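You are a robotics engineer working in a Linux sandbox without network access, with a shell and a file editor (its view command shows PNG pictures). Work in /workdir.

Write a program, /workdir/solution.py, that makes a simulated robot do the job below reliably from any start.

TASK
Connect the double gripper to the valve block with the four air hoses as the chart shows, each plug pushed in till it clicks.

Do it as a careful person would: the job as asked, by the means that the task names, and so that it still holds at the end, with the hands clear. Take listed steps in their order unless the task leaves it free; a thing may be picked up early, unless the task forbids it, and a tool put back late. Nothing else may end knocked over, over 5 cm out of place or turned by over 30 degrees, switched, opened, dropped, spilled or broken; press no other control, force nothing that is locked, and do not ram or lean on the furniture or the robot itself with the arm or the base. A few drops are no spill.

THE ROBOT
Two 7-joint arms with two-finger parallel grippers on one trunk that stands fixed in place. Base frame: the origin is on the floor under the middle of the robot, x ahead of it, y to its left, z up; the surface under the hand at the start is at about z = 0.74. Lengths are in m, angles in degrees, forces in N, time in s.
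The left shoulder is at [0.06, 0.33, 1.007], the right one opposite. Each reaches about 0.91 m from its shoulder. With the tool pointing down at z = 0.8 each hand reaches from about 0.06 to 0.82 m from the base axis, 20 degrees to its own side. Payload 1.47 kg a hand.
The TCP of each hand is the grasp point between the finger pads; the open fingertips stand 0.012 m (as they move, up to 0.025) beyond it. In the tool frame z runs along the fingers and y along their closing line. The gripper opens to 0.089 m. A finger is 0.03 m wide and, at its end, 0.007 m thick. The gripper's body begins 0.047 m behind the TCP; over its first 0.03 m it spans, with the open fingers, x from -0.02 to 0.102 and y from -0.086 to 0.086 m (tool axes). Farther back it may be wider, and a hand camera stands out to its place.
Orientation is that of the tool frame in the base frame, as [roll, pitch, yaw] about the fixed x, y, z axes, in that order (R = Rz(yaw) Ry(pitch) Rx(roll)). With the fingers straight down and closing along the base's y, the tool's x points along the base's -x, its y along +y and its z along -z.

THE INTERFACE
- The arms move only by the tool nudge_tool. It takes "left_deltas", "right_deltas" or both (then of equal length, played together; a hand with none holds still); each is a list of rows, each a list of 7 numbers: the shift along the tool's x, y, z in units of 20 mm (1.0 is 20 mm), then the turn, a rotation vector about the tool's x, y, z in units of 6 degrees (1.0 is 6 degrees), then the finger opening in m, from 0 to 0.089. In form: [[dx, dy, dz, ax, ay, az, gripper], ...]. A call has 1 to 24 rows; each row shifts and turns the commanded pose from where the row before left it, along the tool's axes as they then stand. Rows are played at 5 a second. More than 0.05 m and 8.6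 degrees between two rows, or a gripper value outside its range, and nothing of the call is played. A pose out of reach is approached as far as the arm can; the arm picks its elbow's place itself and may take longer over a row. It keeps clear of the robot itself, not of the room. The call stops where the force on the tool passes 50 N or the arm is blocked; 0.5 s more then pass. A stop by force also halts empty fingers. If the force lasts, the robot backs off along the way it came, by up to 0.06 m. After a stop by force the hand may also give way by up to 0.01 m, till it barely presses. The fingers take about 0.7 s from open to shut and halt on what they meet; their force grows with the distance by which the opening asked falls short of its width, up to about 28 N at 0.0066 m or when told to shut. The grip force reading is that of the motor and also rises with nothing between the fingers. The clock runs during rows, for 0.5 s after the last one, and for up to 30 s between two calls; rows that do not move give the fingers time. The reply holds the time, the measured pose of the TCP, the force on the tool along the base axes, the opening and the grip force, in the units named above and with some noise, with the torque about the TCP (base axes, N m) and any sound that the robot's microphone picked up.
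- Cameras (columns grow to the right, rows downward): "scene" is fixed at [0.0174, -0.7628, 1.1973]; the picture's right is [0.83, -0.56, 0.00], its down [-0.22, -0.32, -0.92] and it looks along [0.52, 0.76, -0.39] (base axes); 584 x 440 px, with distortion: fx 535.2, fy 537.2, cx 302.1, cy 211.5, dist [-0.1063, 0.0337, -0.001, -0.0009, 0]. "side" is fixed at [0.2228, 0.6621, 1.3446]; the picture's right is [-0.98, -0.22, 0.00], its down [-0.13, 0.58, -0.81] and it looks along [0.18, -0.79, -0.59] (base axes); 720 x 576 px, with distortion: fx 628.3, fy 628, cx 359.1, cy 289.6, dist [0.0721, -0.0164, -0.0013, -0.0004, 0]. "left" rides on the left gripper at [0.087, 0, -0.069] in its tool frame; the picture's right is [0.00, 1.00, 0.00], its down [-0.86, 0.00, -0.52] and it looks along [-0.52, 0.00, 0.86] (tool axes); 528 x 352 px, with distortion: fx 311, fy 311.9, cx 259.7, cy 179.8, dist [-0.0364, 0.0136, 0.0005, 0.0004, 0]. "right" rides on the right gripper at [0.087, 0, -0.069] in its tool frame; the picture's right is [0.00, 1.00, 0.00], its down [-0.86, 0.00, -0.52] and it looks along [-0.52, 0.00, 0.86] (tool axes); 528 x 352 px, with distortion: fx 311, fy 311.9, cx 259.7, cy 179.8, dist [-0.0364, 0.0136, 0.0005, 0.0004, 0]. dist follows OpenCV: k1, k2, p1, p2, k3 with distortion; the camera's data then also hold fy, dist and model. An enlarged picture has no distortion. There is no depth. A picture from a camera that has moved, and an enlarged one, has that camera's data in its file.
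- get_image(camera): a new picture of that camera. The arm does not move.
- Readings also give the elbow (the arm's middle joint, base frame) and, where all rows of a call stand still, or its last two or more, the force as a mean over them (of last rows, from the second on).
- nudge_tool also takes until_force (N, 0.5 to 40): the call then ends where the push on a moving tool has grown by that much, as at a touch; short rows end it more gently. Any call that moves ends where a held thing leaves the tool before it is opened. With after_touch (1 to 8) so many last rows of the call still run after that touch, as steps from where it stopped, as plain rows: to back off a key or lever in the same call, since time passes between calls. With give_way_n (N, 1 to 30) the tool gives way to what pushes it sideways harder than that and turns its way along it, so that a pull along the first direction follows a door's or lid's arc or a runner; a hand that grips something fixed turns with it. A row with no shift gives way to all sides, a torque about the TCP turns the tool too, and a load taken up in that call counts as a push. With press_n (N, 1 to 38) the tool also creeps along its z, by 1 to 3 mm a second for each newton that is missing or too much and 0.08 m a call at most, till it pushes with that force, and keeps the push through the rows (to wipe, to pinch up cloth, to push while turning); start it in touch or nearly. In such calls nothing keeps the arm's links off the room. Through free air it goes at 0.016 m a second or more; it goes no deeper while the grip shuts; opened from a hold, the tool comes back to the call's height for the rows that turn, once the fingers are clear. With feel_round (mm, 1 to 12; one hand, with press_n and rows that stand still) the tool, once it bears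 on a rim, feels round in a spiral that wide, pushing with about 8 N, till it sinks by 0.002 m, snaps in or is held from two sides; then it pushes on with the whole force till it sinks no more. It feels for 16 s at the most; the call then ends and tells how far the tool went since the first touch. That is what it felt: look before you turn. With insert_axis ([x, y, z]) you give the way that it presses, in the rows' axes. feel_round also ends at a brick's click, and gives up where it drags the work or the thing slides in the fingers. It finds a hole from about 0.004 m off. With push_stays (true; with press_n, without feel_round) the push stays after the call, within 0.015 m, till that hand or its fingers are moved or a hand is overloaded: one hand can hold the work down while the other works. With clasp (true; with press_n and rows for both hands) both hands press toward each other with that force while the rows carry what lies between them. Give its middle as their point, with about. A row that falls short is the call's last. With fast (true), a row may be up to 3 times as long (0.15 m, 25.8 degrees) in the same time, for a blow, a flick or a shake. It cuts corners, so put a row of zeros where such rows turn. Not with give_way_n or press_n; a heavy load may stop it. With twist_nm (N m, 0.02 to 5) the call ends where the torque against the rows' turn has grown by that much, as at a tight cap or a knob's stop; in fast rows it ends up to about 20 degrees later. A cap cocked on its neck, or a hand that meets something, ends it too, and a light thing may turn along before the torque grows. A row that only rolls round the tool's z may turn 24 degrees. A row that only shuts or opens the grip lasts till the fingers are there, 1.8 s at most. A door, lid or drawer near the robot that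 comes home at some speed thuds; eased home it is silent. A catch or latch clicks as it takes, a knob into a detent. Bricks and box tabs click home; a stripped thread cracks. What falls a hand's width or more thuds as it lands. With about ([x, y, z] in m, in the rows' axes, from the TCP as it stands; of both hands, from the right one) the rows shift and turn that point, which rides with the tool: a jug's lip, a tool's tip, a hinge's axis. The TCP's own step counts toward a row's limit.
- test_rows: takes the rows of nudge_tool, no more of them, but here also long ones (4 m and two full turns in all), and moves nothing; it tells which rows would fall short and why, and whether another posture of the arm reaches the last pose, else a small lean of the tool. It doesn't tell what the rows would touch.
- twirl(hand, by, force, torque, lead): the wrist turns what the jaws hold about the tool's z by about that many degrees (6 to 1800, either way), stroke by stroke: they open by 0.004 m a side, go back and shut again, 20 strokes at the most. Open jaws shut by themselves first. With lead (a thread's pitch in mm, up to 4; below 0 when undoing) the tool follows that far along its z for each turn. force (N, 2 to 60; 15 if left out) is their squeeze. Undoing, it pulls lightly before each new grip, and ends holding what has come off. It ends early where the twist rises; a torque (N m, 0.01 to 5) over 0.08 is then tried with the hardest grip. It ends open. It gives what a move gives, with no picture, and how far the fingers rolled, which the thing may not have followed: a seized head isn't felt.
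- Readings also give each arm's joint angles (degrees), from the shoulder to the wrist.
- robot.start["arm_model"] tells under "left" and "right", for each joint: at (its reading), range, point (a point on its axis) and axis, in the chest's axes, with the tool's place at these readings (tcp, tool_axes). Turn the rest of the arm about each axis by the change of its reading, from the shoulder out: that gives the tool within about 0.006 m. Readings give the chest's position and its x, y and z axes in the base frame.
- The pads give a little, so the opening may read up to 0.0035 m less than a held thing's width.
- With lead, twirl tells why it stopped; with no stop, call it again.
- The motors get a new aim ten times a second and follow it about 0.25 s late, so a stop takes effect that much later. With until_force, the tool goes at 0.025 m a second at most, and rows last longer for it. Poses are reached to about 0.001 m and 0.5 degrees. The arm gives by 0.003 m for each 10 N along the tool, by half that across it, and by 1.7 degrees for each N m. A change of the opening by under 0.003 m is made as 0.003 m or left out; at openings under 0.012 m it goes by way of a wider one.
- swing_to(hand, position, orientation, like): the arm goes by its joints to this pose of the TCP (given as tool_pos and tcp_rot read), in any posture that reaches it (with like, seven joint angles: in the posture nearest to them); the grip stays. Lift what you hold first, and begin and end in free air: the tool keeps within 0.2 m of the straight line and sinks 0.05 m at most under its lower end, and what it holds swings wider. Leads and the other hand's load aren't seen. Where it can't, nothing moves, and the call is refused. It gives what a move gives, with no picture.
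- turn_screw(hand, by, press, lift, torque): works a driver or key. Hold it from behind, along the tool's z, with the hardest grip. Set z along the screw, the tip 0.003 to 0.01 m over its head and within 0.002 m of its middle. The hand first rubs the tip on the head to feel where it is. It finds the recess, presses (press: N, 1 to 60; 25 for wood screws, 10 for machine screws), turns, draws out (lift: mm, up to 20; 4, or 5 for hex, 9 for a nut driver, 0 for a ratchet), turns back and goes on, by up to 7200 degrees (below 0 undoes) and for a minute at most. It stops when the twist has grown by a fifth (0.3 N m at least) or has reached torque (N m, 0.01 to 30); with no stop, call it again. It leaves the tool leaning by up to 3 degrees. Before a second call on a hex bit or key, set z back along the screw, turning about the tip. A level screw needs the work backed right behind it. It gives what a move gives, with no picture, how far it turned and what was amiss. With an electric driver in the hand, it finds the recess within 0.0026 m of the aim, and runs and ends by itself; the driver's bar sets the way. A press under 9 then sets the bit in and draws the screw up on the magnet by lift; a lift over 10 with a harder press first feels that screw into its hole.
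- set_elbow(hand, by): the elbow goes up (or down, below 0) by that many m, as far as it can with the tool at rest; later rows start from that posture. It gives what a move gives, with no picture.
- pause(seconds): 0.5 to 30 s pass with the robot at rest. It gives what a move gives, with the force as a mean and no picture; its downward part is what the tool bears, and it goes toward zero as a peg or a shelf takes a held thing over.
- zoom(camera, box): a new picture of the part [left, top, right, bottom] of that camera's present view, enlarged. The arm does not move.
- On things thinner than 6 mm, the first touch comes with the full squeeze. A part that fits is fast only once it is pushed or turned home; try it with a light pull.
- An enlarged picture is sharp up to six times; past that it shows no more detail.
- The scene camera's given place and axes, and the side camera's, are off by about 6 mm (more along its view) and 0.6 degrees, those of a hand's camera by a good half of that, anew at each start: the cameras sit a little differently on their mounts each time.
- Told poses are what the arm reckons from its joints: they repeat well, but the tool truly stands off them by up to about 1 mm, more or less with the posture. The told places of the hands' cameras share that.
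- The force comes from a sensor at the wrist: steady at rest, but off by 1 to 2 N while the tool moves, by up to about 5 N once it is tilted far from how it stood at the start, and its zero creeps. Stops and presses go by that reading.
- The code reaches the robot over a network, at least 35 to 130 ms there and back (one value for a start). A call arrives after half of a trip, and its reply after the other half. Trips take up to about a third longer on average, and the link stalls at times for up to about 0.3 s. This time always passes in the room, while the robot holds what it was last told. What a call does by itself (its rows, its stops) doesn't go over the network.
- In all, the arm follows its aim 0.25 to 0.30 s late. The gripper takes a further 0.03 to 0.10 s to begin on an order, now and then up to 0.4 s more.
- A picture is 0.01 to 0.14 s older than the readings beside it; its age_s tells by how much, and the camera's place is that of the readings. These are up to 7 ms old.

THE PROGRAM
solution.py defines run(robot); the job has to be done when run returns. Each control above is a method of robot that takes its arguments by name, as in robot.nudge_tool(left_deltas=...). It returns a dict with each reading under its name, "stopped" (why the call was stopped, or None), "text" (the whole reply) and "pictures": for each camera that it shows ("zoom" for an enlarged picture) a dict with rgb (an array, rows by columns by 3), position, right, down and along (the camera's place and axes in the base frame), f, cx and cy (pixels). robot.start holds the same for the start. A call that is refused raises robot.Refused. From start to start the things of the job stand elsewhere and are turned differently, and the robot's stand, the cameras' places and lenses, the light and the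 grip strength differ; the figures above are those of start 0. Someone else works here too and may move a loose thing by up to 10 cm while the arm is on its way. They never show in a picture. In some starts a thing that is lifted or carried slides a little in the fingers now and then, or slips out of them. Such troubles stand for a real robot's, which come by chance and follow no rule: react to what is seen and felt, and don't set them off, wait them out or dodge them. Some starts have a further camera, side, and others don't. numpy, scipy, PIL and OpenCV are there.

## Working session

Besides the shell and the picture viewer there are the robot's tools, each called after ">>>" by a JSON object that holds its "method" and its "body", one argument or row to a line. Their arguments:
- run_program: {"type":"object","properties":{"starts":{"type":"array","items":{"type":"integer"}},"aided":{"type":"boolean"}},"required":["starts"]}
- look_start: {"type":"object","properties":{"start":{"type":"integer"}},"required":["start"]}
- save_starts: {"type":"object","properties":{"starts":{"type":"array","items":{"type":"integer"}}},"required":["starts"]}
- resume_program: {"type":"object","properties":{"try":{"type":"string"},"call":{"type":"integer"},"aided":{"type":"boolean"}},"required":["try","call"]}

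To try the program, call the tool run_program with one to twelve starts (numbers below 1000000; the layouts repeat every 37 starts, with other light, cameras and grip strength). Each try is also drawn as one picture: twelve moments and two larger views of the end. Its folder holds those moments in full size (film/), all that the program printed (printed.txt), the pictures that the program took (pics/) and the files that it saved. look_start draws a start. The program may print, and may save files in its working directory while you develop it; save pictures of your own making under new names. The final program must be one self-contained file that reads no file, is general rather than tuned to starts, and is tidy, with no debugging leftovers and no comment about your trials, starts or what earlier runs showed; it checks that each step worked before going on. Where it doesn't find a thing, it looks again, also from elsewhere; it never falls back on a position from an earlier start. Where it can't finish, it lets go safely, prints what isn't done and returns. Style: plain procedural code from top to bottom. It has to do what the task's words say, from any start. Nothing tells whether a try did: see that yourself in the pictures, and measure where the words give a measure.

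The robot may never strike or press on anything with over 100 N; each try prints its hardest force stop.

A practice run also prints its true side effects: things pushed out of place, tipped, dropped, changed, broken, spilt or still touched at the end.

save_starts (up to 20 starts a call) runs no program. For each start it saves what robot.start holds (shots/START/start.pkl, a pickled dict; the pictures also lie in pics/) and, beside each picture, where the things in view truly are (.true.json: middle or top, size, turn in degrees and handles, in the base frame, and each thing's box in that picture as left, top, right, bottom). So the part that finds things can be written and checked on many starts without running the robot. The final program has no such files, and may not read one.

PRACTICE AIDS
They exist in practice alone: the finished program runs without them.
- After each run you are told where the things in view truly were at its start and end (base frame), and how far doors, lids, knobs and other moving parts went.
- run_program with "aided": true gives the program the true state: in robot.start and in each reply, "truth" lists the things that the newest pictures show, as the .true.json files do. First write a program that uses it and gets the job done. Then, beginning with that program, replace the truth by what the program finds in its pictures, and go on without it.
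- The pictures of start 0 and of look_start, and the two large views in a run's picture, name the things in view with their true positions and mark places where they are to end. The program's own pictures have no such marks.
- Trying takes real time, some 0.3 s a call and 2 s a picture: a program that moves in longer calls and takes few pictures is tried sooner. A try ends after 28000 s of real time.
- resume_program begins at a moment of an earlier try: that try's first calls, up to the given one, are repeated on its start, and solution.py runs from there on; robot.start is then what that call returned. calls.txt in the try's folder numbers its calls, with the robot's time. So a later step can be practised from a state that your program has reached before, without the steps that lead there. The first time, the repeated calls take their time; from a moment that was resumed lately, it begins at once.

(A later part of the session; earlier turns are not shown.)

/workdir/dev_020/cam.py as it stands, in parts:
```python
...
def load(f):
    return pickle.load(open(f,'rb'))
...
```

```bash
cd /workdir && cat dev/p1_head.py dev/p2_cam.py dev/p3_ports.py dev/p4_move.py; cat dev/build.sh dev/final.py dev/sum.py
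```

```text
"""Connect the double gripper to the valve block with four air hoses, as the chart shows."""
import itertools

import cv2
import numpy as np
from scipy.optimize import least_squares
from scipy.spatial.transform import Rotation

HANDS = ("left", "right")
SIDE = {"left": 1.0, "right": -1.0}
COLOURS = ("blue", "red", "green", "black")
UP = np.array([0.0, 0.0, 1.0])

# The parts, in metres. Along a plug, 0 is its middle and the stem points to the positive side.
TABLE_Z = 0.74
PORT_HEIGHT = 0.045
PORT_PITCH = 0.04
RING_RADIUS = 0.0073
LABEL_LOW = 0.0154
LABEL_HIGH = 0.027
PLUG_RADIUS = 0.0076
PLUG_TIP = 0.0225
PLUG_FRONT = 0.009
PLUG_SHOULDER = -0.0133
PLUG_BACK = -0.0152
PLUG_TAIL = -0.0224
STEM_RADIUS = 0.0029
HOSE_LENGTH = 0.456
LYING_Z = TABLE_Z + PLUG_RADIUS
# A block's base plate, body and top parts, from the table under the middle of its ports (x into it, y to the left).
BLOCK_BOXES = np.array([[[0.0, -0.1, 0.0], [0.09, 0.1, 0.009]],
                        [[0.0, -0.084, 0.0], [0.09, 0.084, 0.076]],
                        [[0.01, -0.084, 0.0], [0.09, 0.1, 0.055]],
                        [[0.014, -0.08, 0.0], [0.09, 0.08, 0.135]]])

# The robot, in metres; places on the hand are in tool axes.
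CAMERA_PLACE = np.array([0.087, 0.0, -0.069])
CAMERA_ALONG = np.array([-0.518, 0.0, 0.855])
FINGER_REACH = 0.025
JAW_WIDE = 0.089
JAW_CLEAR = 0.026
JAW_TIGHT = 0.021
SHOULDER = np.array([0.06, 0.33])
ARM_REACH = 0.71
ARM_FOLD = 0.235
WRIST_LENGTH = 0.24
HOME_JOINTS = [-65.0, 55.0, 85.0, 110.0, -55.0, 85.0, -140.0]
# The left half of the hand as boxes: a finger from its inner face, and the parts that keep their place.
FINGER_BOXES = np.array([[[-0.015, 0.0, 0.008], [0.015, 0.007, 0.025]],
                         [[-0.015, 0.0, -0.012], [0.015, 0.014, 0.008]],
                         [[-0.015, 0.0, -0.03], [0.015, 0.027, -0.016]]])
HAND_BOXES = np.array([[[-0.013, 0.0, -0.07], [0.013, 0.066, -0.04]],
                       [[-0.025, 0.0, -0.075], [0.025, 0.06, -0.052]],
                       [[-0.037, 0.0, -0.14], [0.037, 0.06, -0.075]],
                       [[-0.065, 0.0, -0.14], [-0.03, 0.035, -0.075]],
                       [[0.03, 0.0, -0.14], [0.104, 0.02, -0.05]]])

# The TCP stands behind and above the middle of a plug that is to be pushed in. Other places along the plug, and
# slants of the tool (tilt, lean), serve to pick it from a tight spot.
GRIP_BEHIND = 0.011
GRIP_ABOVE = 0.0194
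GRIP_PLACES = (GRIP_BEHIND, 0.019, 0.003, -0.006)
GRIP_SLANTS = ((0, 0), (12, 0), (24, 0), (-12, 0), (0, 8), (0, -8), (0, 15), (0, -15), (0, 22), (0, -22))

# How far off the hand stops for its last look at a plug, and the heights at which it travels.
NEAR = 0.033
CARRY_Z = 0.855
HOVER_Z = 0.91
SWING_Z = 1.0

# A pull on a carried plug, in newtons, that means its hose is caught.
SNAG_FORCE = 9


# ---------------------------------------------------------------- geometry and cameras

def turn(axis, degrees):
    return Rotation.from_euler(axis, degrees, degrees=True).as_matrix()


def heading(yaw):
    return np.array([np.cos(np.radians(yaw)), np.sin(np.radians(yaw)), 0.0])


def wrap(degrees):
    return (degrees + 180.0) % 360.0 - 180.0


def unit(vectors):
    return vectors / np.maximum(np.linalg.norm(vectors, axis=-1, keepdims=True), 1e-12)


def downward(yaw=0.0, tilt=0.0, lean=0.0):
    """Tool axes with the fingers down and the camera looking toward yaw."""
    return turn("z", yaw) @ turn("x", lean) @ turn("y", -tilt) @ np.diag([-1.0, 1.0, -1.0])


def camera_of(picture):
    u, _, vt = np.linalg.svd(np.array([picture["right"], picture["down"], picture["along"]], float))
    return {"rgb": np.asarray(picture["rgb"], np.float32), "told": (np.array(picture["position"], float), u @ vt),
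            "pos": np.array(picture["position"], float), "axes": u @ vt,
            "f": np.array([picture["f"], picture.get("fy", picture["f"])], float),
            "c": np.array([picture["cx"], picture["cy"]], float),
            "dist": np.array(picture.get("dist", np.zeros(5)), float)}


def mounted(cam, mount):
    """The camera moved from its told place by a shift and a turn in its own axes."""
    pos, axes = cam["told"]
    return dict(cam, pos=pos + mount[:3] @ axes, axes=Rotation.from_rotvec(mount[3:]).as_matrix() @ axes)


def project(cam, points):
    local = (np.asarray(points) - cam["pos"]) @ cam["axes"].T
    depth = np.maximum(local[..., 2], 1e-3)
    x, y = np.clip(local[..., 0] / depth, -2, 2), np.clip(local[..., 1] / depth, -2, 2)
    k1, k2, p1, p2, k3 = cam["dist"]
    r2 = x * x + y * y
    radial = 1 + r2 * (k1 + r2 * (k2 + r2 * k3))
    u = x * radial + 2 * p1 * x * y + p2 * (r2 + 2 * x * x)
    v = y * radial + 2 * p2 * x * y + p1 * (r2 + 2 * y * y)
    return np.stack([u, v], -1) * cam["f"] + cam["c"]


def onto_plane(cam, pixels, point, normal=UP):
    matrix = np.array([[cam["f"][0], 0, cam["c"][0]], [0, cam["f"][1], cam["c"][1]], [0, 0, 1]])
    flat = cv2.undistortPoints(np.array(pixels, float).reshape(-1, 1, 2), matrix, cam["dist"]).reshape(-1, 2)
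    rays = np.c_[flat, np.ones(len(flat))] @ cam["axes"]
    return cam["pos"] + rays * ((point - cam["pos"]) @ normal / (rays @ normal))[:, None]


def sample(image, pixels, outside=0.0):
    """Bilinear values of an image at any array of pixels."""
    flat = np.asarray(pixels, np.float32).reshape(-1, 2)
    padded = np.zeros((-(-len(flat) // 1024) * 1024, 2), np.float32)
    padded[:len(flat)] = flat
    values = cv2.remap(np.asarray(image, np.float32), padded.reshape(-1, 1024, 2), None, cv2.INTER_LINEAR,
                       borderValue=outside)
    return values.reshape(len(padded), -1)[:len(flat)].reshape(pixels.shape[:-1] + image.shape[2:])


def grid(first, second):
    """All pairs of two lists of values, as an array of rows (second) by columns (first) by 2."""
    return np.stack(np.meshgrid(first, second), -1)


# ---------------------------------------------------------------- ports

def blueness(cam):
    rgb = cam["rgb"]
    return (rgb[..., 2] - rgb[..., 0]) / (rgb[..., 2] + rgb[..., 0] + 20.0)


def port_places(block):
    """A block is [x, y, z, yaw] of the middle of its row of ports; the ports run from left to right."""
    return block[:3] + np.outer([1.5, 0.5, -0.5, -1.5], heading(block[3] + 90) * PORT_PITCH)


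def find_port_rows(cam, near=None):
    """Rows of four blue rings on an upright face, anywhere or near a given block, the clearest first."""
    blue = blueness(cam)
    step = 0.002
    floor = grid(np.arange(0.3, 0.9, step), np.arange(-0.55, 0.55, step))
    centres = np.dstack([floor, np.full(floor.shape[:2], TABLE_Z + PORT_HEIGHT)])
    spokes = [np.array([0, np.cos(a), np.sin(a)]) for a in np.radians(np.arange(0, 360, 45))]
    ring = np.array([sample(blue, project(cam, centres + RING_RADIUS * s)) for s in spokes])
    around = np.array([sample(blue, project(cam, centres + 1.8 * RING_RADIUS * s)) for s in spokes])
    bore = sample(blue, project(cam, centres))
    likeness = np.sort(ring, 0)[:4].mean(0) - 0.5 * (np.sort(around, 0)[3:].mean(0) + bore)
    likeness = cv2.dilate(likeness.astype(np.float32), np.ones((3, 3)))
    cells = grid(np.arange(floor.shape[1]), np.arange(floor.shape[0]))
    best, yaws = np.full(likeness.shape, -1.0), np.zeros(likeness.shape)
    for yaw in np.arange(-36, 37, 2.0):
        shifts = port_places(np.array([0, 0, 0, yaw]))[:, :2] / step
        four = np.array([sample(likeness, cells + shift) for shift in shifts])
        score = 0.5 * (four.mean(0) + four.min(0))
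        yaws[score > best] = yaw
        best = np.maximum(best, score)
    best = cv2.GaussianBlur(best, (0, 0), 1.0)
    if near is not None:
        best[np.linalg.norm(centres - near[:3], axis=-1) > 0.09] = -1
    rows = []
    for _ in range(2):
        cell = np.unravel_index(np.argmax(best), best.shape)
        rows.append((best[cell], np.r_[centres[cell], yaws[cell]]))
        best[np.linalg.norm(centres - centres[cell], axis=-1) < 0.17] = -1
    return rows


def ring_centre(cam, place, yaw, share=1.0):
    """The pixel of the port ring that lies near this place, or None if less than that share of it is seen."""
    blue, across = blueness(cam), heading(yaw + 90)
    step = 0.0004
    flat = grid(np.arange(-0.03, 0.0301, step), np.arange(-0.03, 0.0301, step))
    radius = np.linalg.norm(flat, axis=-1)
    face = sample(blue, project(cam, place + flat[..., :1] * across + flat[..., 1:] * UP))
    pattern = (np.abs(radius - RING_RADIUS) < 0.0017)[45:-45, 45:-45].astype(np.float32)
    _, likeness, _, corner = cv2.minMaxLoc(cv2.matchTemplate(face, pattern, cv2.TM_CCOEFF_NORMED))
    if likeness < 0.6 * share:
        return None
    centre = flat[corner[1] + 30, corner[0] + 30]
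    angles = np.radians(np.arange(0, 360, 10))
    spokes, radii = np.c_[np.cos(angles), np.sin(angles)], np.arange(0.004, 0.0112, 0.0001)
    for _ in range(3):
        spots = centre + radii[:, None, None] * spokes
        weight = sample(blue, project(cam, place + spots[..., :1] * across + spots[..., 1:] * UP))
        height = weight.max(0) - np.median(weight[-1])
        seen = height > max(0.5 * np.median(height), 0.01)
        if seen.mean() < share:
            return None
        weight = np.clip(weight - weight.max(0) + 0.6 * height, 0, None)[:, seen]
        circle = np.c_[spokes[seen], np.ones(seen.sum())]
        centre = centre + np.linalg.lstsq(circle, radii @ weight / weight.sum(0), rcond=None)[0][:2]
    return project(cam, place + centre[0] * across + centre[1] * UP)


def matched_to_labels(cam, block):
    """The camera, shifted along the ports until the block's dark labels lie where the picture shows them."""
    inward, shifts = heading(block[3]), np.arange(-0.007, 0.00701, 0.0002)
    across = np.outer([-0.016, -0.014, -0.012, 0.012, 0.014, 0.016], heading(block[3] + 90))
    spots = (port_places(block)[:, None] + across).reshape(-1, 3) + shifts[:, None, None] * inward
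    grey = cv2.GaussianBlur(cam["rgb"].mean(-1), (0, 0), 1.0)
    contrast = sum(sign * sample(grey, project(cam, spots + (edge + sign * outward) * UP)).mean(1)
                   for edge, outward in ((LABEL_LOW, -0.001), (LABEL_HIGH, 0.001)) for sign in (1, -1))
    return dict(cam, pos=cam["pos"] - shifts[np.argmax(contrast)] * inward)


def fit_block(views, mount, block, mount_known=False):
    """The camera's mount and the block's place that best explain the rings seen, and how many rings agree."""
    mount_play = np.full(6, 1e-6) if mount_known else np.array([0.004, 0.004, 0.01, 0.008, 0.008, 0.008])
    usual_mount, height_play = (mount, 0.01) if mount_known else (np.zeros(6), 0.0005)
    for _ in range(2):
        seen = [(cam, port, ring_centre(mounted(cam, mount), place, block[3]))
                for cam in views for port, place in enumerate(port_places(block))]
        seen = [item for item in seen if item[2] is not None]

        def errors(x):
            places = port_places(x[6:])
            misses = [project(mounted(cam, x[:6]), places[port]) - pixel for cam, port, pixel in seen]
            return np.r_[np.ravel(misses) / 0.4, (x[:6] - usual_mount) / mount_play,
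                         (x[8] - TABLE_Z - PORT_HEIGHT) / height_play]

        fit = least_squares(errors, np.r_[mount, block], x_scale=[0.001] * 9 + [0.1], loss="soft_l1", f_scale=2.0)
        mount, block = fit.x[:6], fit.x[6:]
    return mount, block, int(np.sum(np.abs(fit.fun[:-7]).reshape(-1, 2).max(1) < 3))


# ---------------------------------------------------------------- moving and looking
# A pose is [x, y, z, yaw, tilt, lean]: the TCP and the angles of downward().

def axes_of(pose):
    return downward(*pose[3:])


def tool_pose(world, hand):
    reading = world["reading"]
    axes = Rotation.from_euler("xyz", reading[hand + "_tcp_rot"], degrees=True).as_matrix()
    yaw, lean, pitch = Rotation.from_matrix(axes @ downward()).as_euler("ZXY", degrees=True)
    middle = SIDE[hand] * 130.0
    return np.r_[reading[hand + "_tool_pos"], middle + wrap(yaw - middle), -pitch, lean]


def note(world, reading):
    world["reading"] = reading
    world["heard"] += [line[6:].strip() for line in reading["text"].splitlines() if line.startswith("heard:")]
    return reading


def rows_between(poses, jaw):
    rows = []
    for before, after in zip(poses, poses[1:]):
        axes = axes_of(before)
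        twist = Rotation.from_matrix(axes.T @ axes_of(after)).as_rotvec(degrees=True)
        rows.append([*map(float, axes.T @ (after[:3] - before[:3]) / 0.02), *map(float, twist / 6), float(jaw)])
    return rows


def arrived(world, hand, pose):
    miss = tool_pose(world, hand) - pose
    return np.linalg.norm(miss[:3]) < 0.008 and np.abs(miss[3:]).max() < 5.0


def move(robot, world, paths, step=0.04, rest=1, **options):
    """Lead each hand through its list of poses, all in step. True if they got there."""
    tracks = {hand: [tool_pose(world, hand)] for hand in paths}
    for leg in range(max(len(path) for path in paths.values())):
        spans = {hand: path[min(leg, len(path) - 1)] - tracks[hand][-1] for hand, path in paths.items()}
        count = int(np.ceil(max(max(np.linalg.norm(span[:3]) / step, np.abs(span[3:]).sum() / 8.0, 1.0)
                                for span in spans.values())))
        for hand, span in spans.items():
            tracks[hand] += [tracks[hand][-1] + span * (k + 1) / count for k in range(count)]
    for track in tracks.values():
        track += track[-1:] * rest
    for first in range(0, len(track) - 1, 24):
        parts = {hand: track[first:first + 25] for hand, track in tracks.items()}
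        rows = {hand + "_deltas": rows_between(part, world["jaw"][hand]) for hand, part in parts.items()}
        stopped = note(world, robot.nudge_tool(**rows, **options))["stopped"]
        if stopped or not all(arrived(world, hand, part[-1]) for hand, part in parts.items()):
            log('!move', stopped, {h: tool_pose(world, h) - p[-1] for h, p in parts.items()}, [l[:200] for l in world["reading"]["text"].splitlines() if 'reach' in l or 'short' in l or 'block' in l])
            return False
    return True


def set_jaws(robot, world, openings):
    world["jaw"].update(openings)
    note(world, robot.nudge_tool(**{hand + "_deltas": [[0.0] * 6 + [jaw]] * 3 for hand, jaw in openings.items()}))


def other(hand):
    return HANDS[1 - HANDS.index(hand)]


def parked(hand):
    return np.r_[0.33, SIDE[hand] * 0.46, 1.08, 0.0, 0.0, 0.0]


def aimed(target, distance, yaw, tilt):
    """The pose from which the hand's camera has the target in the middle of its picture."""
    return np.r_[target - downward(yaw, tilt) @ (CAMERA_PLACE + distance * CAMERA_ALONG), yaw, tilt, 0.0]


def look(robot, world, hand, target=None, reach=0.0):
    """A picture from a hand's camera; with a target, enlarged to show about that reach round it."""
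    if target is None:
        return mounted(camera_of(robot.get_image(camera=hand)["pictures"][hand]), world["mount"][hand])
    pose, lens = tool_pose(world, hand), world["lens"][hand]
    axes = axes_of(pose)
    cam = mounted(dict(lens, told=(pose[:3] + axes @ lens["told"][0], lens["told"][1] @ axes.T)), world["mount"][hand])
    size = np.array(lens["rgb"].shape[1::-1], float)
    half = size / 2 * min(1.0, 2 * reach * cam["f"][1] / np.linalg.norm(target - cam["pos"]) / size[1])
    middle = np.clip(project(cam, target), half, size - half)
    box = [int(round(value)) for value in (*(middle - half), *(middle + half))]
    return mounted(camera_of(robot.zoom(camera=hand, box=box)["pictures"]["zoom"]), world["mount"][hand])


def new_world(start):
    world = {"reading": start, "heard": [], "jaw": {hand: JAW_WIDE for hand in HANDS},
             "mount": {hand: np.zeros(6) for hand in HANDS}, "lens": {}, "blocks": {}, "plan": {},
             "views": {}, "done": set(), "misses": [], "mirages": []}
    for hand in HANDS:
        cam, pose = camera_of(start["pictures"][hand]), tool_pose(world, hand)
        world["lens"][hand] = dict(cam, told=((cam["pos"] - pose[:3]) @ axes_of(pose), cam["axes"] @ axes_of(pose)))
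    return world


def swing_home(robot, world, hand, pose):
    """Lift an empty hand clear and swing it to a pose high over the table, with the elbow out and the wrist unwound."""
    here = tool_pose(world, hand)
    if here[2] < SWING_Z - 0.01:
        move(robot, world, {hand: [np.r_[here[:2], SWING_Z, here[3:]]]})
    if tool_pose(world, hand)[2] > SWING_Z - 0.03:
        angles = Rotation.from_matrix(axes_of(pose)).as_euler("xyz", degrees=True)
        try:
            note(world, robot.swing_to(hand=hand, position=[*map(float, pose[:3])],
                                       orientation=[*map(float, angles)], like=HOME_JOINTS))
        except robot.Refused:
            log('!swing')
            return move(robot, world, {hand: [pose]})
    return arrived(world, hand, pose) or move(robot, world, {hand: [pose]})


def go_alone(robot, world, hand, pose):
    """Bring an empty hand to a pose above the hoses, with the other hand out of its way. True if it got there."""
    idle = other(hand)
    if not arrived(world, idle, parked(idle)):
        swing_home(robot, world, idle, parked(idle))
    if move(robot, world, {hand: [pose]}):
        return True
    return swing_home(robot, world, hand, np.r_[pose[:2], 1.05, pose[3], 0, 0]) and move(robot, world, {hand: [pose]})
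cd /workdir && cat dev/p[0-9]_*.py dev/dbg.py $* > solution.py && python3 -c "import solution" && wc -l solution.py
import glob,re
s=''.join(open(f).read() for f in sorted(glob.glob('/workdir/dev/p[0-9]_*.py')))
out=[l for l in s.splitlines() if not re.match(r'\s*(log|dump)\(',l)]
open('/workdir/dev/final_solution.py','w').write('\n'.join(out).rstrip()+'\n')
for i,l in enumerate(out):
    if len(l)>120 or re.search(r'(?<!np\.)\b(log|dump)\(',l): print(i+1,len(l),l)
print(len(out))
import sys,glob,re
for d in [x for a in sys.argv[1:] for x in sorted(glob.glob(f'/workdir/runs/{a}*'))]:
    L=open(d+'/log.txt').read().splitlines();o=[];last=''
    for l in L:
        w=l.split()
        if l.startswith('== take'): o.append(' '+w[3][:3]+w[4][0].upper()+('(pull)' if w[5]=='True' else '')+('(port)' if w[6]=='True' else '')+':');last=w[2]
        elif l.startswith('hover'):
            m=re.search(r"\] ([\d.]+) (None|\{.*)",l);g=eval(m.group(2))
            if l.startswith('hover []'): o.append('unseen,')
            if not g: o.append('nograsp,')
            else: o.append(''.join(k[0]+'%g,'%v for k,v in g.items() if k in('tilt','lean') and v)+('b%g,'%(g['behind']*1000) if g['behind']!=0.011 else '')+('sh,' if g['floor']>0.005 else ''))
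        elif l.startswith('grip') and not 0.0125<float(w[1])<0.0172: o.append('grip%.0f,'%(float(w[1])*1000))
        elif l.startswith('pushed'): o.append('OK' if 'snap' in l else 'nosnap,')
        elif l.startswith('lay'): o.append('lay')
        elif l.startswith('!') and 'as much as was asked' not in l: o.append('!'+('left-tool' if 'left the tool' in l else l[1:40])+',')
        elif l.startswith('held'):
            v=[float(x) for x in re.search(r'\[(.*)\]',l).group(1).split()]
            if abs(v[0])>4.5 or abs(v[2])>4.5 or abs(v[4])>7: o.append('held(%.0f,%.0f,%.0f),'%(v[0],v[2],v[4]))
    print(d.split('/')[-1],''.join(o),'|',last,open(d+'/printed.txt').read().strip()[-90:])
```

```bash
cd /workdir && cat dev/p5_chart.py dev/p6_plugs.py
```

```text
# ---------------------------------------------------------------- chart

def colour_strengths(rgb):
    """How clearly each value shows each hose colour, once the ground has been scaled to 1."""
    red, green, blue = np.moveaxis(rgb, -1, 0)
    top = rgb.max(-1)
    lead = {"blue": blue - (np.maximum(red, green) + red) / 2, "red": red - np.maximum(green, blue),
            "green": green - (red + blue) / 2}
    strengths = {colour: np.clip(value / (top + 0.1), 0, 1) for colour, value in lead.items()}
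    strengths["black"] = np.clip(1.0 - top - 2.0 * (top - rgb.min(-1)), 0, 1)
    return strengths


def lettering(patch):
    """The light writing on a dark label, cut out and brought to a common size and contrast."""
    grey = patch.mean(-1)
    low, high = np.percentile(grey, [20, 99.5])
    ink = np.clip((grey - low) / (high - low + 1e-6), 0, 1).astype(np.float32)
    count, parts, boxes, _ = cv2.connectedComponentsWithStats((ink > 0.45).astype(np.uint8))
    rim = np.unique(np.r_[parts[0], parts[-1], parts[:, 0], parts[:, -1]])
    letters = [k for k in range(1, count) if k not in rim and boxes[k, cv2.CC_STAT_AREA] > 30]
    rows, columns = np.nonzero(np.isin(parts, letters))
    if not len(rows):
        return np.zeros(24 * 72)
    cut = ink[rows.min():rows.max() + 1, columns.min():columns.max() + 1]
    cut = cv2.GaussianBlur(cv2.resize(cut, (72, 24), interpolation=cv2.INTER_AREA), (0, 0), 1.0).ravel()
    return unit(cut - cut.mean())


def port_labels(cam, block):
    """The writing over each of a block's ports."""
    flat = grid(np.linspace(0.0178, -0.0178, 200), np.linspace(LABEL_HIGH + 0.0006, LABEL_LOW - 0.0008, 70))
    label = flat[..., :1] * heading(block[3] + 90) + flat[..., 1:] * UP
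    return [lettering(sample(cam["rgb"], project(cam, place + label))) for place in port_places(block)]


def chart_rows(cam):
    """For each colour the writing at the two ends of its bar on the chart, or None if the chart is not seen whole."""
    rgb = cam["rgb"][::-1, ::-1].copy()
    paper = cv2.morphologyEx(cv2.GaussianBlur(rgb, (0, 0), 1.5), cv2.MORPH_CLOSE, np.ones((45, 45)))
    strengths, bars = colour_strengths(rgb / cv2.GaussianBlur(paper, (0, 0), 9)), {}
    for colour in COLOURS[:3]:
        strong = strengths[colour] > 0.6 * np.sort(strengths[colour], None)[-300]
        mask = cv2.morphologyEx(strong.astype(np.uint8), cv2.MORPH_OPEN, np.ones((3, 15)))
        count, parts, boxes, _ = cv2.connectedComponentsWithStats(mask)
        if count < 2:
            return None
        rows, columns = np.nonzero(parts == 1 + np.argmax(boxes[1:, cv2.CC_STAT_AREA]))
        ends = np.array([columns.min(), columns.max()])
        bars[colour] = np.c_[ends, np.polyval(np.polyfit(columns, rows, 1), ends)]
    # The black bar's row is the one that puts it, and the dark cells at the ends of all rows, on black.
    choices = []
    for black in range(4):
        order = sorted(bars, key=lambda colour: bars[colour][:, 1].sum())
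        order.insert(black, "black")
        plan = np.array([[end, order.index(colour)] for colour in bars for end in (0, 1)], float)
        matrix = cv2.findHomography(plan, np.vstack(list(bars.values())))[0]
        if matrix is not None:
            bar = cv2.perspectiveTransform(grid(np.linspace(0.02, 0.96, 30), [float(black)]), matrix)
            cells = cv2.perspectiveTransform(grid([-0.25, -0.05, 1.02], np.arange(4.0)), matrix)
            darkness = sample(strengths["black"], bar).mean() + sample(strengths["black"], cells).mean()
            choices.append((darkness, order, matrix))
    if not choices:
        return None
    _, order, matrix = max(choices, key=lambda choice: choice[0])
    cells = [grid(np.linspace(*span), np.linspace(-0.6, 0.24, 70)) for span in ((-0.3, 0.0, 90), (0.99, 1.66, 200))]
    return {colour: [lettering(sample(rgb, cv2.perspectiveTransform(cell + [0, row], matrix))) for cell in cells]
            for row, colour in enumerate(order)}


def match_chart(rows, labels):
    """For each colour its two ports, as (block, number), or None if the writing does not match clearly."""
    ports = [(hand, number) for hand in HANDS for number in range(4)]
    written = np.array([cell for colour in COLOURS for cell in rows[colour]])
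    likeness = written @ np.array([labels[hand][number] for hand, number in ports]).T
    best = likeness.argmax(1)
    plan = {colour: dict(ports[k] for k in pair) for colour, pair in zip(COLOURS, best.reshape(4, 2))}
    clear = len(set(best)) == 8 and likeness.max(1).min() > 0.6 and all(len(ends) == 2 for ends in plan.values())
    return plan if clear else None


# ---------------------------------------------------------------- plugs
# A plug's pose is [x, y, z, yaw, pitch]: its middle, where its stem points, and how much the stem rises.

def search(score, start, spread, count=3000):
    """The values within the spread round the start that score best; score gets many at once, and the round."""
    chance = np.random.default_rng(0)
    tried = start + spread * chance.uniform(-1, 1, (count, len(start)))
    for stage, shrink in enumerate((0.12, 0.08, 0.05, 0.03, 0.015, 0.008)):
        kept = tried[np.argsort(-score(tried, stage))[:60 // (stage + 1)]]
        near = np.repeat(kept, 900 // len(kept), 0)
        near = near + shrink * spread * chance.normal(size=near.shape)
        tried = np.clip(np.r_[kept, near], start - spread, start + spread)
    scores = score(tried, stage)
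    return tried[np.argmax(scores)], scores.max()


def placed(poses, points):
    """Points of the plug in the room, for each of many poses."""
    axes = Rotation.from_euler("ZY", poses[:, 3:5] * [1, -1], degrees=True).as_matrix()
    return poses[:, None, :3] + np.einsum("nij,kj->nki", axes, points)


def colour_masks(cam):
    """From 0 to 1 for each pixel: whether it shows each hose colour."""
    rgb = cv2.GaussianBlur(cam["rgb"], (0, 0), 0.7) + 1.0
    light = rgb.mean(-1)
    ground = np.median(rgb[light >= np.median(light)], 0)
    bare = (np.ptp(rgb / ground, axis=-1) < 0.12) & (light > 0.6 * ground.mean())
    weight = cv2.GaussianBlur(bare.astype(np.float32), (0, 0), 20)[..., None]
    ground = (cv2.GaussianBlur(rgb * bare[..., None], (0, 0), 20) + 0.02 * ground) / (weight + 0.02)
    strengths = colour_strengths(rgb / ground)
    return {colour: np.clip((strengths[colour] - least) / 0.15, 0, 1)
            for colour, least in zip(COLOURS, (0.24, 0.22, 0.11, 0.35))}


def table_view(cam):
    """A picture with its colour masks, and with a mask of all that looks like a hose or a plug."""
    masks = colour_masks(cam)
    return dict(cam, masks=masks, taken=np.max(list(masks.values()), 0))


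def plug_likeness(cam, mask, poses):
    """A body of the colour, clear of it at its sides and round its stem, with a hose of the colour behind it."""
    def shown(along, across, outside):
        flat = grid(along, across).reshape(-1, 2) / 1000
        pixels = project(cam, placed(poses, np.c_[flat, np.zeros(len(flat))]))
        return sample(mask, pixels, outside).reshape(len(poses), len(across), len(along))
    body = shown([-14, -9, -3, 3, 8], [-6.5, -2, 2, 6.5], 0).mean((1, 2))
    hose = shown([-27, -31, -35], [-3, -1.5, 0, 1.5, 3], 0).max(1).mean(1)
    sides = shown([-12, -3, 6], [-15, -11, 11, 15], 1).mean((1, 2))
    ends = shown([14, 19, 27, 32], [-5, 0, 5], 1).mean((1, 2)) + shown([-21, -25], [-7, 7], 1).mean((1, 2)) / 2
    too_thick = shown([-29, -35], [-6, 6], 0).min(1).mean(1)
    return body * (0.5 + 0.5 * hose) - sides - 0.7 * ends - 0.6 * too_thick


def block_distance(blocks, points):
    """How far points lie outside the blocks and what stands on them; below 0 inside."""
    nearest = np.full(np.shape(points)[:-1], np.inf)
    for block in blocks.values():
        local = (points - np.r_[block[:2], TABLE_Z]) @ turn("z", block[3])
        for low, high in BLOCK_BOXES:
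            beyond = np.maximum(low - local, local - high)
            distance = np.linalg.norm(np.maximum(beyond, 0), axis=-1) + np.minimum(beyond.max(-1), 0)
            nearest = np.minimum(nearest, distance)
    return nearest


def find_plugs(cam, blocks, middle, reach):
    """The plugs that lie on the table within reach of a place."""
    step = 0.0015
    floor = middle[:2] + grid(np.arange(-reach[0], reach[0], step), np.arange(-reach[1], reach[1], step))
    floor = np.dstack([floor, np.full(floor.shape[:2], LYING_Z)])
    pixels, free = project(cam, floor), block_distance(blocks, floor) > 0.005
    found = []
    for colour, mask in cam["masks"].items():
        flat = sample(mask, pixels, 1)
        blob = (cv2.GaussianBlur(flat, (0, 0), 0.004 / step) - cv2.GaussianBlur(flat, (0, 0), 0.016 / step)) * free
        for spot in floor[(blob > 0.4) & (blob == cv2.dilate(blob, np.ones((15, 15))))]:
            pose, likeness = search(lambda poses, _: plug_likeness(cam, mask, poses), np.r_[spot, 0, 0],
                                    np.array([0.007, 0.007, 0, 200, 0]), 1500)
            if likeness > (0.5 if colour == "black" else 0.42) and block_distance(blocks, pose[:3]) > 0.004:
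                found.append({"likeness": likeness, "colour": colour, "pose": pose, "view": cam})
    return found


def plug_edges():
    """The edges of a plug that show from above and behind, as pairs of points."""
    def ring(along, radius, angles):
        angles = np.radians(angles)
        return np.c_[np.full(len(angles), along), radius * np.cos(angles), radius * np.sin(angles)]
    corners, wide = [22.5, 67.5, 112.5, 157.5], 1 / np.cos(np.pi / 8)
    front, shoulder = ring(PLUG_FRONT, PLUG_RADIUS * wide, corners), ring(PLUG_SHOULDER, PLUG_RADIUS * wide, corners)
    back = ring(PLUG_BACK, 0.0065 * wide, corners)
    tail, tip = ring(PLUG_TAIL, 0.0036, [35, 72, 108, 145]), ring(PLUG_TIP, STEM_RADIUS, [35, 72, 108, 145])
    lines = [front, front, shoulder, back, tail, tip]  # the front edge counts double
    lines += [np.array(pair) for pair in zip(front[1:3], shoulder[1:3])]
    for side in (-1, 1):
        lines += [np.array([[PLUG_BACK, side * 0.006, -0.0032], [PLUG_BACK, side * 0.0048, -0.0044]]),
                  np.array([[PLUG_BACK - 0.002, side * 0.0042, 0], [PLUG_TAIL, side * 0.0036, 0]]),
                  np.array([[0.019, side * STEM_RADIUS, 0], [PLUG_TIP - 0.001, side * STEM_RADIUS, 0]])]
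    return np.array([pair for line in lines for pair in zip(line, line[1:])])


def fit_plug(cam, guess, spread, count=3000):
    """The pose near a guess at which the plug's edges lie best on those of the picture, and how well (0 to 1)."""
    edges = plug_edges()
    points = (edges[:, :1] + np.linspace(0.12, 0.88, 4)[:, None] * (edges[:, 1:] - edges[:, :1])).reshape(-1, 3)
    scale = cam["f"][0] / np.linalg.norm(guess[:3] - cam["pos"])
    slopes = []
    for blur in (0.0005, 0.0004, 0.0003, 0.0002, 0.00015, 0.00015):
        sigma = max(0.8, blur * scale)
        soft = cv2.GaussianBlur(np.log(cam["rgb"] + 25.0), (0, 0), sigma)
        slopes.append([cv2.Sobel(soft, cv2.CV_32F, *order) * sigma / 8 for order in ((1, 0), (0, 1))])

    def score(poses, stage):
        pixels = project(cam, placed(poses, points)).reshape(len(poses), len(edges), -1, 2)
        along = unit(pixels[:, :, -1] - pixels[:, :, 0])
        right, down = (sample(slope, pixels).mean(2) for slope in slopes[stage])
        contrast = np.linalg.norm(right * along[..., 1:] - down * along[..., :1], axis=-1)
        stray = np.linalg.norm(right * along[..., :1] + down * along[..., 1:], axis=-1)
        return (contrast / (contrast + stray + 0.05)).mean(1)

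    return search(score, guess, spread, count)
```

```bash
cd /workdir && grep -n -E "inspect|== take|carry|pushed|lay|pull" runs/023*/log.txt | cut -c1-200 | head -120; grep -h "^inspect" runs/02[012]*/log.txt | grep True | awk '{print $8}' | sort -n | awk '{a[NR]=$1} END{print NR, a[1], a[int(NR*0.01)+1], a[int(NR*0.5)], a[int(NR*0.99)], a[NR-2], a[NR-1], a[NR]}'
```

```text
2:== take 209.3 blue left True True
6:pull 0.26 0.2800958651086827 115.28038710939738
7:carry True None 0.0157 [-0.2, -0.1, 0.1] ['pop'] [-132.   62.  140.  174.  -39.   67.  -21.]
8:lay [  0.275    0.2104   0.767  117.4041   0.       0.    ]
9:carry True None 0.0157 [-0.1, 0.0, 0.1] ['pop'] [-116.   45.  141.  167.  -33.   56.   -8.]
11:inspect blue left by colour 1 short -1.2 shown 0.08 False
12:inspect red left by colour 0 short -2.0 shown 0.00 False
13:inspect green left by colour 0 short -2.0 shown 0.00 False
14:inspect black left by colour 0 short -1.3 shown 0.12 False
15:inspect blue right by colour 1 short -1.3 shown 0.09 False
16:inspect red right by colour 0 short -2.0 shown 0.00 False
17:inspect green right by colour 0 short 0.3 shown 0.96 True
18:inspect black right by colour 0 short -2.0 shown 0.12 False
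20:== take 273.6 green left False None
25:carry True None 0.016 [-0.2, 0.0, 0.1] ['pop'] [ -16.   42.   66.  106.  -43.   62. -113.]
30:pushed [ 4.2153 -0.7677  2.1148  0.1076 -8.9541  1.6904] ['snap'] [-0.9, -0.2, -0.2] [' [0.0143, -0.0006, 0.0026]'] it sank and bears again, or is held from two 
31:inspect blue left by colour 1 short -1.3 shown 0.08 False
32:inspect red left by colour 0 short -1.6 shown 0.00 False
33:inspect green left by colour 0 short 0.1 shown 0.96 True
34:inspect black left by colour 1 short -1.4 shown 0.15 False
36:== take 341.1 blue left False None
41:carry True None 0.016 [-0.1, 0.0, 0.3] ['snap'] [-102.  -20.  131.  119.   20.   49. -162.]
46:pushed [ 5.3339 -0.1358 -0.3282  0.3472 -6.6917  0.3979] ['snap'] [-0.4, -0.3, -1.1] ['h: [0.013, 0.0001, 0.0011]'] it sank and bears again, or is held from two 
47:inspect blue left by colour 0 short 0.6 shown 0.98 True
48:inspect red left by colour 0 short -2.0 shown 0.00 False
49:inspect green left by colour 0 short 0.5 shown 0.96 True
50:inspect black left by colour 0 short -2.0 shown 0.13 False
52:== take 396.9 black left False None
57:carry True None 0.0151 [-0.3, -0.1, 0.1] ['snap'] [-109.  -30.  146.  101.   20.   55. -151.]
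62:pushed [ 4.0587 -0.4222 -0.2702 -0.2405 -4.0324  1.0996] ['snap'] [-0.9, 0.2, -0.7] [': [0.0116, -0.0001, 0.001]'] it sank and bears again, or is held from two 
63:inspect blue left by colour 0 short 0.5 shown 0.98 True
64:inspect red left by colour 0 short -1.5 shown 0.00 False
65:inspect green left by colour 0 short 0.4 shown 0.97 True
66:inspect black left by colour 1 short 0.3 shown 0.82 True
68:== take 450.2 blue right False None
74:carry False stopped in row 2 (right hand): the force on the tool changed by as much as was asked; the commanded pose now lies on the row's line, as far along as the tool got 0.0151 [3.4, -1.1, -1.3
75:lay [   0.4328   -0.2892    0.767  -105.2549    0.        0.    ]
77:carry False stopped in row 1 (right hand): the force on the tool changed by as much as was asked; the commanded pose now lies on the row's line, as far along as the tool got 0.0151 [3.3, -1.2, -1.8
79:inspect blue left by colour 0 short 0.3 shown 0.97 True
80:inspect red left by colour 0 short -1.3 shown 0.00 False
81:inspect green left by colour 0 short 0.3 shown 0.97 True
82:inspect black left by colour 1 short 0.2 shown 0.88 True
83:inspect blue right by colour 1 short -2.0 shown 0.09 False
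84:inspect red right by colour 0 short -2.1 shown 0.00 False
85:inspect green right by colour 0 short 1.6 shown 1.00 True
86:inspect black right by colour 0 short -2.0 shown 0.13 False
88:== take 509.1 blue right False None
94:carry False stopped in row 2 (right hand): the force on the tool changed by as much as was asked; the commanded pose now lies on the row's line, as far along as the tool got 0.0151 [4.0, -1.5, -1.3
95:lay [   0.4134   -0.2894    0.767  -108.0953    0.        0.    ]
97:carry False stopped in row 1 (right hand): the force on the tool changed by as much as was asked; the commanded pose now lies on the row's line, as far along as the tool got 0.0151 [5.2, -1.9, -2.0
99:inspect blue left by colour 0 short 0.4 shown 0.98 True
100:inspect red left by colour 0 short -1.6 shown 0.00 False
101:inspect green left by colour 0 short 0.4 shown 0.97 True
102:inspect black left by colour 1 short 0.3 shown 0.88 True
103:inspect blue right by colour 1 short -1.7 shown 0.09 False
104:inspect red right by colour 0 short -2.1 shown 0.00 False
105:inspect green right by colour 0 short 2.3 shown 1.00 True
106:inspect black right by colour 0 short -2.0 shown 0.12 False
108:== take 584.2 green left True True
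112:pull 0.26 0.30388745649899235 110.85081223321149
114:carry False stopped in row 13 (left hand): the force on the tool changed by as much as was asked; the commanded pose now lies on the row's line, as far along as the tool got 0.016 [1.8, -6.8, 0.1]
115:lay [  0.3527   0.1695   0.767  104.4797   0.       0.    ]
116:carry True None 0.016 [0.6, -2.5, 0.4] ['snap', 'pop'] [-35. -34.  64. 151.  39.  53. -77.]
118:inspect blue left by colour 0 short 0.3 shown 0.98 True
119:inspect red left by colour 0 short -1.4 shown 0.00 False
120:inspect green left by colour 0 short -1.4 shown 0.00 False
121:inspect black left by colour 1 short 0.2 shown 0.86 True
122:inspect blue right by colour 1 short -1.2 shown 0.09 False
123:inspect red right by colour 0 short -1.7 shown 0.00 False
124:inspect green right by colour 0 short 2.5 shown 1.00 False
125:inspect black right by colour 1 short -1.3 shown 0.14 False
126:== take 635.5 green right False True
130:carry True None 0.0157 [-0.6, -0.2, -0.2] ['snap', 'pop', 'pop'] [ -77.   30.   88.  133.  -38.   52. -144.]
135:pushed [ 1.8162 -0.0381  0.8051 -0.0078 -4.245  -0.5998] ['snap'] [-1.8, -0.8, -0.6] [' [0.0112, -0.0001, 0.0015]']  it sank and bears again, or is held from two
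136:inspect blue right by colour 1 short -1.1 shown 0.09 False
137:inspect red right by colour 0 short -1.7 shown 0.00 False
138:inspect green right by colour 0 short 0.5 shown 0.98 True
139:inspect black right by colour 1 short -1.2 shown 0.15 False
141:== take 696.1 red left False None
146:carry True None 0.0151 [0.1, -0.1, 0.3] ['snap'] [ -25.   41.   71.  112.  -45.   62. -115.]
151:pushed [ 2.6035 -0.303   0.637   0.3506 -4.7915  1.1994] ['snap'] [-0.9, 0.3, -0.1] [' [0.0112, -0.0002, 0.0015]'] it sank and bears again, or is held from two 
152:inspect blue left by colour 0 short 0.4 shown 0.98 True
153:inspect red left by colour 0 short 0.2 shown 0.96 True
154:inspect green left by colour 0 short -1.9 shown 0.00 False
155:inspect black left by colour 1 short 0.4 shown 0.84 True
157:== take 761.8 blue right False None
162:carry True None 0.0151 [-0.3, 0.1, -0.3] ['snap'] [ -69.   44.   89.  130.  -51.   62. -130.]
167:pushed [ 5.3861  0.1304  1.2203 -0.0887 -9.2178 -1.1923] ['snap'] [-0.8, -0.4, -0.5] ['h: [0.0143, 0.0001, 0.002]']  it sank and bears again, or is held from two
168:inspect blue right by colour 0 short -0.1 shown 0.96 True
169:inspect red right by colour 0 short -2.3 shown 0.00 False
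170:inspect green right by colour 0 short 0.3 shown 0.97 True
171:inspect black right by colour 1 short -1.6 shown 0.15 False
173:== take 813.4 green left False None
178:carry True None 0.0151 [-0.1, 0.2, 0.2] ['snap'] [ -14.   39.   63.  106.  -40.   60. -115.]
183:pushed [ 2.1929 -0.5014  1.3923  0.4412 -4.4738  1.7994] ['snap'] [-1.6, 0.4, 0.1] [' [0.0112, -0.0005, 0.0019]'] it sank and bears again, or is held from two 
184:inspect blue left by colour 0 short 0.4 shown 0.97 True
185:inspect red left by colour 0 short 0.3 shown 0.96 True
186:inspect green left by colour 0 short 0.2 shown 0.97 True
187:inspect black left by colour 1 short 0.2 shown 0.83 True
189:== take 868.7 red right False None
194:carry True None 0.0157 [-0.3, 0.0, -0.2] ['snap'] [ -53.   44.   85.  124.  -51.   63. -121.]
199:pushed [ 3.779  -0.1984  0.4836  0.2147 -5.0258 -0.8991] ['snap'] [-1.6, 0.4, -0.8] [' [0.0115, -0.0003, 0.0013]']  it sank and bears again, or is held from two
200:inspect blue right by colour 0 short -0.0 shown 0.96 True
201:inspect red right by colour 0 short -0.1 shown 0.96 True
202:inspect green right by colour 0 short 0.5 shown 0.97 True
203:inspect black right by colour 0 short -2.0 shown 0.12 False
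205:== take 928.4 black right False None
210:carry True None 0.0151 [-0.3, 0.1, -0.2] ['snap'] [ -62.   45.   88.  128.  -52.   63. -124.]
215:pushed [ 4.1636 -0.1934 -0.5999 -0.0947 -4.1161 -0.8995] ['snap'] [-1.2, 0.4, -1.0] ['[0.0155, -0.0009, -0.0004]']  it sank and bears again, or is held from two
216:inspect blue right by colour 0 short 0.1 shown 0.96 True
217:inspect red right by colour 0 short -0.0 shown 0.96 True
218:inspect green right by colour 0 short 0.5 shown 0.97 True
219:inspect black right by colour 1 short 0.3 shown 0.60 True
220:inspect blue left by colour 0 short 0.4 shown 0.98 True
221:inspect red left by colour 0 short 0.4 shown 0.97 True
222:inspect green left by colour 0 short 0.2 shown 0.97 True
223:inspect black left by colour 1 short 0.3 shown 0.84 True
796 -1.9 -1.1 0.3 3.9 4.0 4.2 4.2
```

```bash
cd /workdir && ls runs/023*/ runs/023*/film; sed -n 66,100p runs/023*/log.txt | cut -c1-330; cat dev/t16.py; grep -h "^inspect" runs/02[12]*/log.txt | grep True | awk '{print $8}' | sort -n | uniq -c | tr '\n' ';'
```

```text
runs/023_start264575/:
001_over_left.pkl
002_over_right.pkl
003_over_left.pkl
004_over_right.pkl
005_near.pkl
006_inspect.pkl
007_inspect.pkl
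008_over_left.pkl
009_over_right.pkl
010_hover.pkl
011_near.pkl
012_held.pkl
013_ring.pkl
014_inspect.pkl
015_over_left.pkl
016_over_right.pkl
017_over_left.pkl
018_over_right.pkl
019_hover.pkl
020_near.pkl
021_held.pkl
022_ring.pkl
023_inspect.pkl
024_over_left.pkl
025_over_right.pkl
026_hover.pkl
027_near.pkl
028_held.pkl
029_ring.pkl
030_inspect.pkl
031_over_left.pkl
032_over_right.pkl
033_hover.pkl
034_near.pkl
035_inspect.pkl
036_inspect.pkl
037_over_left.pkl
038_over_right.pkl
039_hover.pkl
040_near.pkl
041_inspect.pkl
042_inspect.pkl
043_over_left.pkl
044_over_right.pkl
045_over_left.pkl
046_over_right.pkl
047_over_left.pkl
048_over_right.pkl
049_over_left.pkl
050_over_right.pkl
051_near.pkl
052_inspect.pkl
053_inspect.pkl
054_near.pkl
055_held.pkl
056_ring.pkl
057_inspect.pkl
058_over_left.pkl
059_over_right.pkl
060_over_left.pkl
061_over_right.pkl
062_over_left.pkl
063_over_right.pkl
064_hover.pkl
065_near.pkl
066_held.pkl
067_ring.pkl
068_inspect.pkl
069_over_left.pkl
070_over_right.pkl
071_over_left.pkl
072_over_right.pkl
073_over_left.pkl
074_over_right.pkl
075_hover.pkl
076_near.pkl
077_held.pkl
078_ring.pkl
079_inspect.pkl
080_over_left.pkl
081_over_right.pkl
082_hover.pkl
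083_near.pkl
084_held.pkl
085_ring.pkl
086_inspect.pkl
087_over_left.pkl
088_over_right.pkl
089_hover.pkl
090_near.pkl
091_held.pkl
092_ring.pkl
093_inspect.pkl
094_over_left.pkl
095_over_right.pkl
096_hover.pkl
097_near.pkl
098_held.pkl
099_ring.pkl
100_inspect.pkl
101_inspect.pkl
calls.txt
film
film.png
log.txt
pics
printed.txt
solution.py

runs/023_start264575/film:
00_0s.png
01_38s.png
02_75s.png
03_118s.png
04_168s.png
05_239s.png
06_307s.png
07_428s.png
08_596s.png
09_737s.png
10_863s.png
11_1005s.png
inspect black left by colour 1 short 0.3 shown 0.82 True
plugs [('blue', 'r', 124, -137, -28, 0.96, 1.1), ('red', 'l', 256, 170, 96, 0.97, 0.0), ('red', 'r', 205, -328, -82, 0.98, 0.0), ('black', 'r', 144, -352, -82, 0.99, 0.0)]
== take 450.2 blue right False None
hover [1.0] [  0.4127  -0.2355   0.7476 -31.655    0.    ] 0.59 {'hand': 'right', 'behind': 0.011, 'tilt': 0.0, 'lean': 0.0, 'jaw': 0.026, 'floor': 0.0062, 'cost': 0.7677}
near [  0.413   -0.2356   0.7466 -31.0847   0.6849] 0.61
down [-0.0003  0.0004 -0.0001  0.175  -0.2    -0.4   ] [-0.1, 0.0, 0.0] None
grip 0.0151 27.6
!move stopped in row 2 (right hand): the force on the tool changed by as much as was asked; the commanded pose now lies on the row's line, as far along as the tool got {'right': array([ -0.0883,   0.0062,  -0.0266, -31.1204,   0.6   ,   0.4   ])} []
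carry False stopped in row 2 (right hand): the force on the tool changed by as much as was asked; the commanded pose now lies on the row's line, as far along as the tool got 0.0151 [3.4, -1.1, -1.3] ['snap'] [-83.  47. 100. 148. -58.  59. -89.]
lay [   0.4328   -0.2892    0.767  -105.2549    0.        0.    ]
!move stopped in row 1 (right hand): the force on the tool changed by as much as was asked; the commanded pose now lies on the row's line, as far along as the tool got {'right': array([-0.0385,  0.067 , -0.0195, 74.1716,  1.2001,  0.7998])} []
carry False stopped in row 1 (right hand): the force on the tool changed by as much as was asked; the commanded pose now lies on the row's line, as far along as the tool got 0.0151 [3.3, -1.2, -1.8] ['snap'] [-84.  47. 102. 148. -57.  59. -89.]
!move stopped in row 18 (right hand): the force on the tool changed by as much as was asked; the commanded pose now lies on the row's line, as far along as the tool got {'right': array([-0.001 , -0.0007,  0.0066, -0.0033, -0.1   , -0.1   ])} []
inspect blue left by colour 0 short 0.3 shown 0.97 True
inspect red left by colour 0 short -1.3 shown 0.00 False
inspect green left by colour 0 short 0.3 shown 0.97 True
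inspect black left by colour 1 short 0.2 shown 0.88 True
inspect blue right by colour 1 short -2.0 shown 0.09 False
inspect red right by colour 0 short -2.1 shown 0.00 False
inspect green right by colour 0 short 1.6 shown 1.00 True
inspect black right by colour 0 short -2.0 shown 0.13 False
plugs [('blue', 'r', 131, -132, -31, 0.96, 1.1), ('red', 'l', 256, 170, 96, 0.97, 0.0), ('red', 'r', 206, -329, -86, 0.97, 0.0), ('black', 'r', 148, -336, -77, 0.96, 0.0)]
== take 509.1 blue right False None
hover [1.0] [  0.4058  -0.2304   0.7476 -32.0957   0.    ] 0.56 {'hand': 'right', 'behind': 0.011, 'tilt': 0.0, 'lean': 0.0, 'jaw': 0.026, 'floor': 0.0062, 'cost': 0.5843}
near [  0.406   -0.2302   0.7463 -31.7651  -2.9442] 0.59
down [ 0.0005  0.0001  0.     -0.2027 -0.1     0.4   ] [-0.3, 0.2, 0.0] None
grip 0.0151 28.4
!move stopped in row 2 (right hand): the force on the tool changed by as much as was asked; the commanded pose now lies on the row's line, as far along as the tool got {'right': array([ -0.0929,   0.0108,  -0.0311, -31.7233,   0.7   ,   0.1   ])} []
carry False stopped in row 2 (right hand): the force on the tool changed by as much as was asked; the commanded pose now lies on the row's line, as far along as the tool got 0.0151 [4.0, -1.5, -1.3] ['snap'] [-79.  58.  99. 147. -65.  68. -82.]
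lay [   0.4134   -0.2894    0.767  -108.0953    0.        0.    ]
!move stopped in row 1 (right hand): the force on the tool changed by as much as was asked; the commanded pose now lies on the row's line, as far along as the tool got {'right': array([-0.0219,  0.0705, -0.023 , 76.3044,  1.3   ,  0.3999])} []
carry False stopped in row 1 (right hand): the force on the tool changed by as much as was asked; the commanded pose now lies on the row's line, as far along as the tool got 0.0151 [5.2, -1.9, -2.0] ['snap'] [-80.  58. 100. 147. -65.  68. -82.]
!move stopped in row 17 (right hand): the force on the tool changed by as much as was asked; the commanded pose now lies on the row's line, as far along as the tool got {'right': array([-0.0008,  0.001 ,  0.009 , -0.0007, -0.1   ,  0.    ])} []
inspect blue left by colour 0 short 0.4 shown 0.98 True
inspect red left by colour 0 short -1.6 shown 0.00 False
import sys,pickle,glob,re;sys.path.insert(0,'/workdir')
from solution import *
# top-down views round the bench: run, indices of the surveys
run=sys.argv[1];ims=[]
fs=sorted(glob.glob(f'runs/{run}/*over_right.pkl'))
for k in sys.argv[2:]:
    f=fs[int(k)];d=pickle.load(open(f,'rb'));mid=bench_middle(d)
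    l=pickle.load(open(re.sub(r'(\d+)_over_right',lambda m:'%03d_over_left'%(int(m.group(1))-1),f),'rb'))
    fl=grid(np.linspace(0.4,-0.4,780),np.linspace(0.06,-0.31,360));P=np.dstack([mid[0]+fl[...,1],mid[1]+fl[...,0],np.full(fl.shape[:2],0.748)])
    a,b=[sample(x['cam']['rgb'],project(x['cam'],P)) for x in(l,d)]
    im=np.where(fl[...,:1]>0.02,a,b)[...,::-1].astype(np.uint8).copy()
    cv2.putText(im,'%s t=%.0f'%(k,d['reading']['time']),(4,16),0,0.6,(0,0,255),2);ims.append(im)
while len(ims)%2: ims.append(ims[0]*0)
cv2.imwrite('/workdir/v.png',np.vstack([np.hstack(ims[i:i+2]) for i in range(0,len(ims),2)]))
      1 -1.9;      1 -1.7;      1 -0.5;      1 -0.4;      3 -0.2;      6 -0.1;     11 -0.0;     16 0.0;     55 0.1;     89 0.2;    104 0.3;     66 0.4;     28 0.5;      9 0.6;      9 0.7;      6 0.8;      5 0.9;      4 1.0;      7 1.1;      2 1.3;      5 1.4;      1 2.2;
```

```bash
cd /workdir && python3 - <<'E'
import pickle,cv2,numpy as np
ims=[]
for f in ['032_over_right','033_hover','034_near','039_hover']:
    d=pickle.load(open(f'runs/023_start264575/{f}.pkl','rb'))
    im=d['cam']['rgb'][...,::-1].astype(np.uint8)
    ims.append(cv2.resize(im,(720,480)))
cv2.imwrite('v.png',np.vstack([np.hstack(ims[:2]),np.hstack(ims[2:])]))
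E
grep -H "^inspect" runs/02[12]*/log.txt | grep True | awk '$8>0.95 || $8<-1' | cut -c6-
```

```text
021_start23335/log.txt:inspect blue right by colour 0 short 1.4 match 0.46 shown 1.00 True
022_start173205/log.txt:inspect black right by colour 0 short -1.9 shown 0.61 True
022_start264575/log.txt:inspect green left by colour 0 short 1.3 shown 1.00 True
022_start264575/log.txt:inspect red right by colour 0 short -1.7 shown 0.00 True
022_start264575/log.txt:inspect green left by colour 0 short 1.4 shown 1.00 True
022_start264575/log.txt:inspect green right by colour 0 short 1.0 shown 0.99 True
022_start264575/log.txt:inspect green left by colour 0 short 1.3 shown 1.00 True
022_start264575/log.txt:inspect green right by colour 0 short 1.1 shown 1.00 True
022_start264575/log.txt:inspect green left by colour 0 short 1.4 shown 1.00 True
022_start264575/log.txt:inspect green right by colour 0 short 1.1 shown 1.00 True
022_start264575/log.txt:inspect green left by colour 0 short 1.4 shown 1.00 True
022_start264575/log.txt:inspect green right by colour 0 short 1.1 shown 1.00 True
022_start264575/log.txt:inspect green right by colour 0 short 1.1 shown 1.00 True
022_start264575/log.txt:inspect black right by colour 0 short 1.1 shown 0.69 True
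022_start264575/log.txt:inspect green left by colour 0 short 1.4 shown 1.00 True
022_start264575/log.txt:inspect green right by colour 0 short 1.1 shown 0.99 True
022_start264575/log.txt:inspect black right by colour 0 short 1.0 shown 0.72 True
022_start264575/log.txt:inspect green left by colour 0 short 2.2 shown 1.00 True
022_start264575/log.txt:inspect green right by colour 0 short 1.0 shown 0.99 True
022_start264575/log.txt:inspect black right by colour 0 short 1.0 shown 0.71 True
022_start538516/log.txt:inspect green right by colour 0 short 1.1 shown 1.00 True
```

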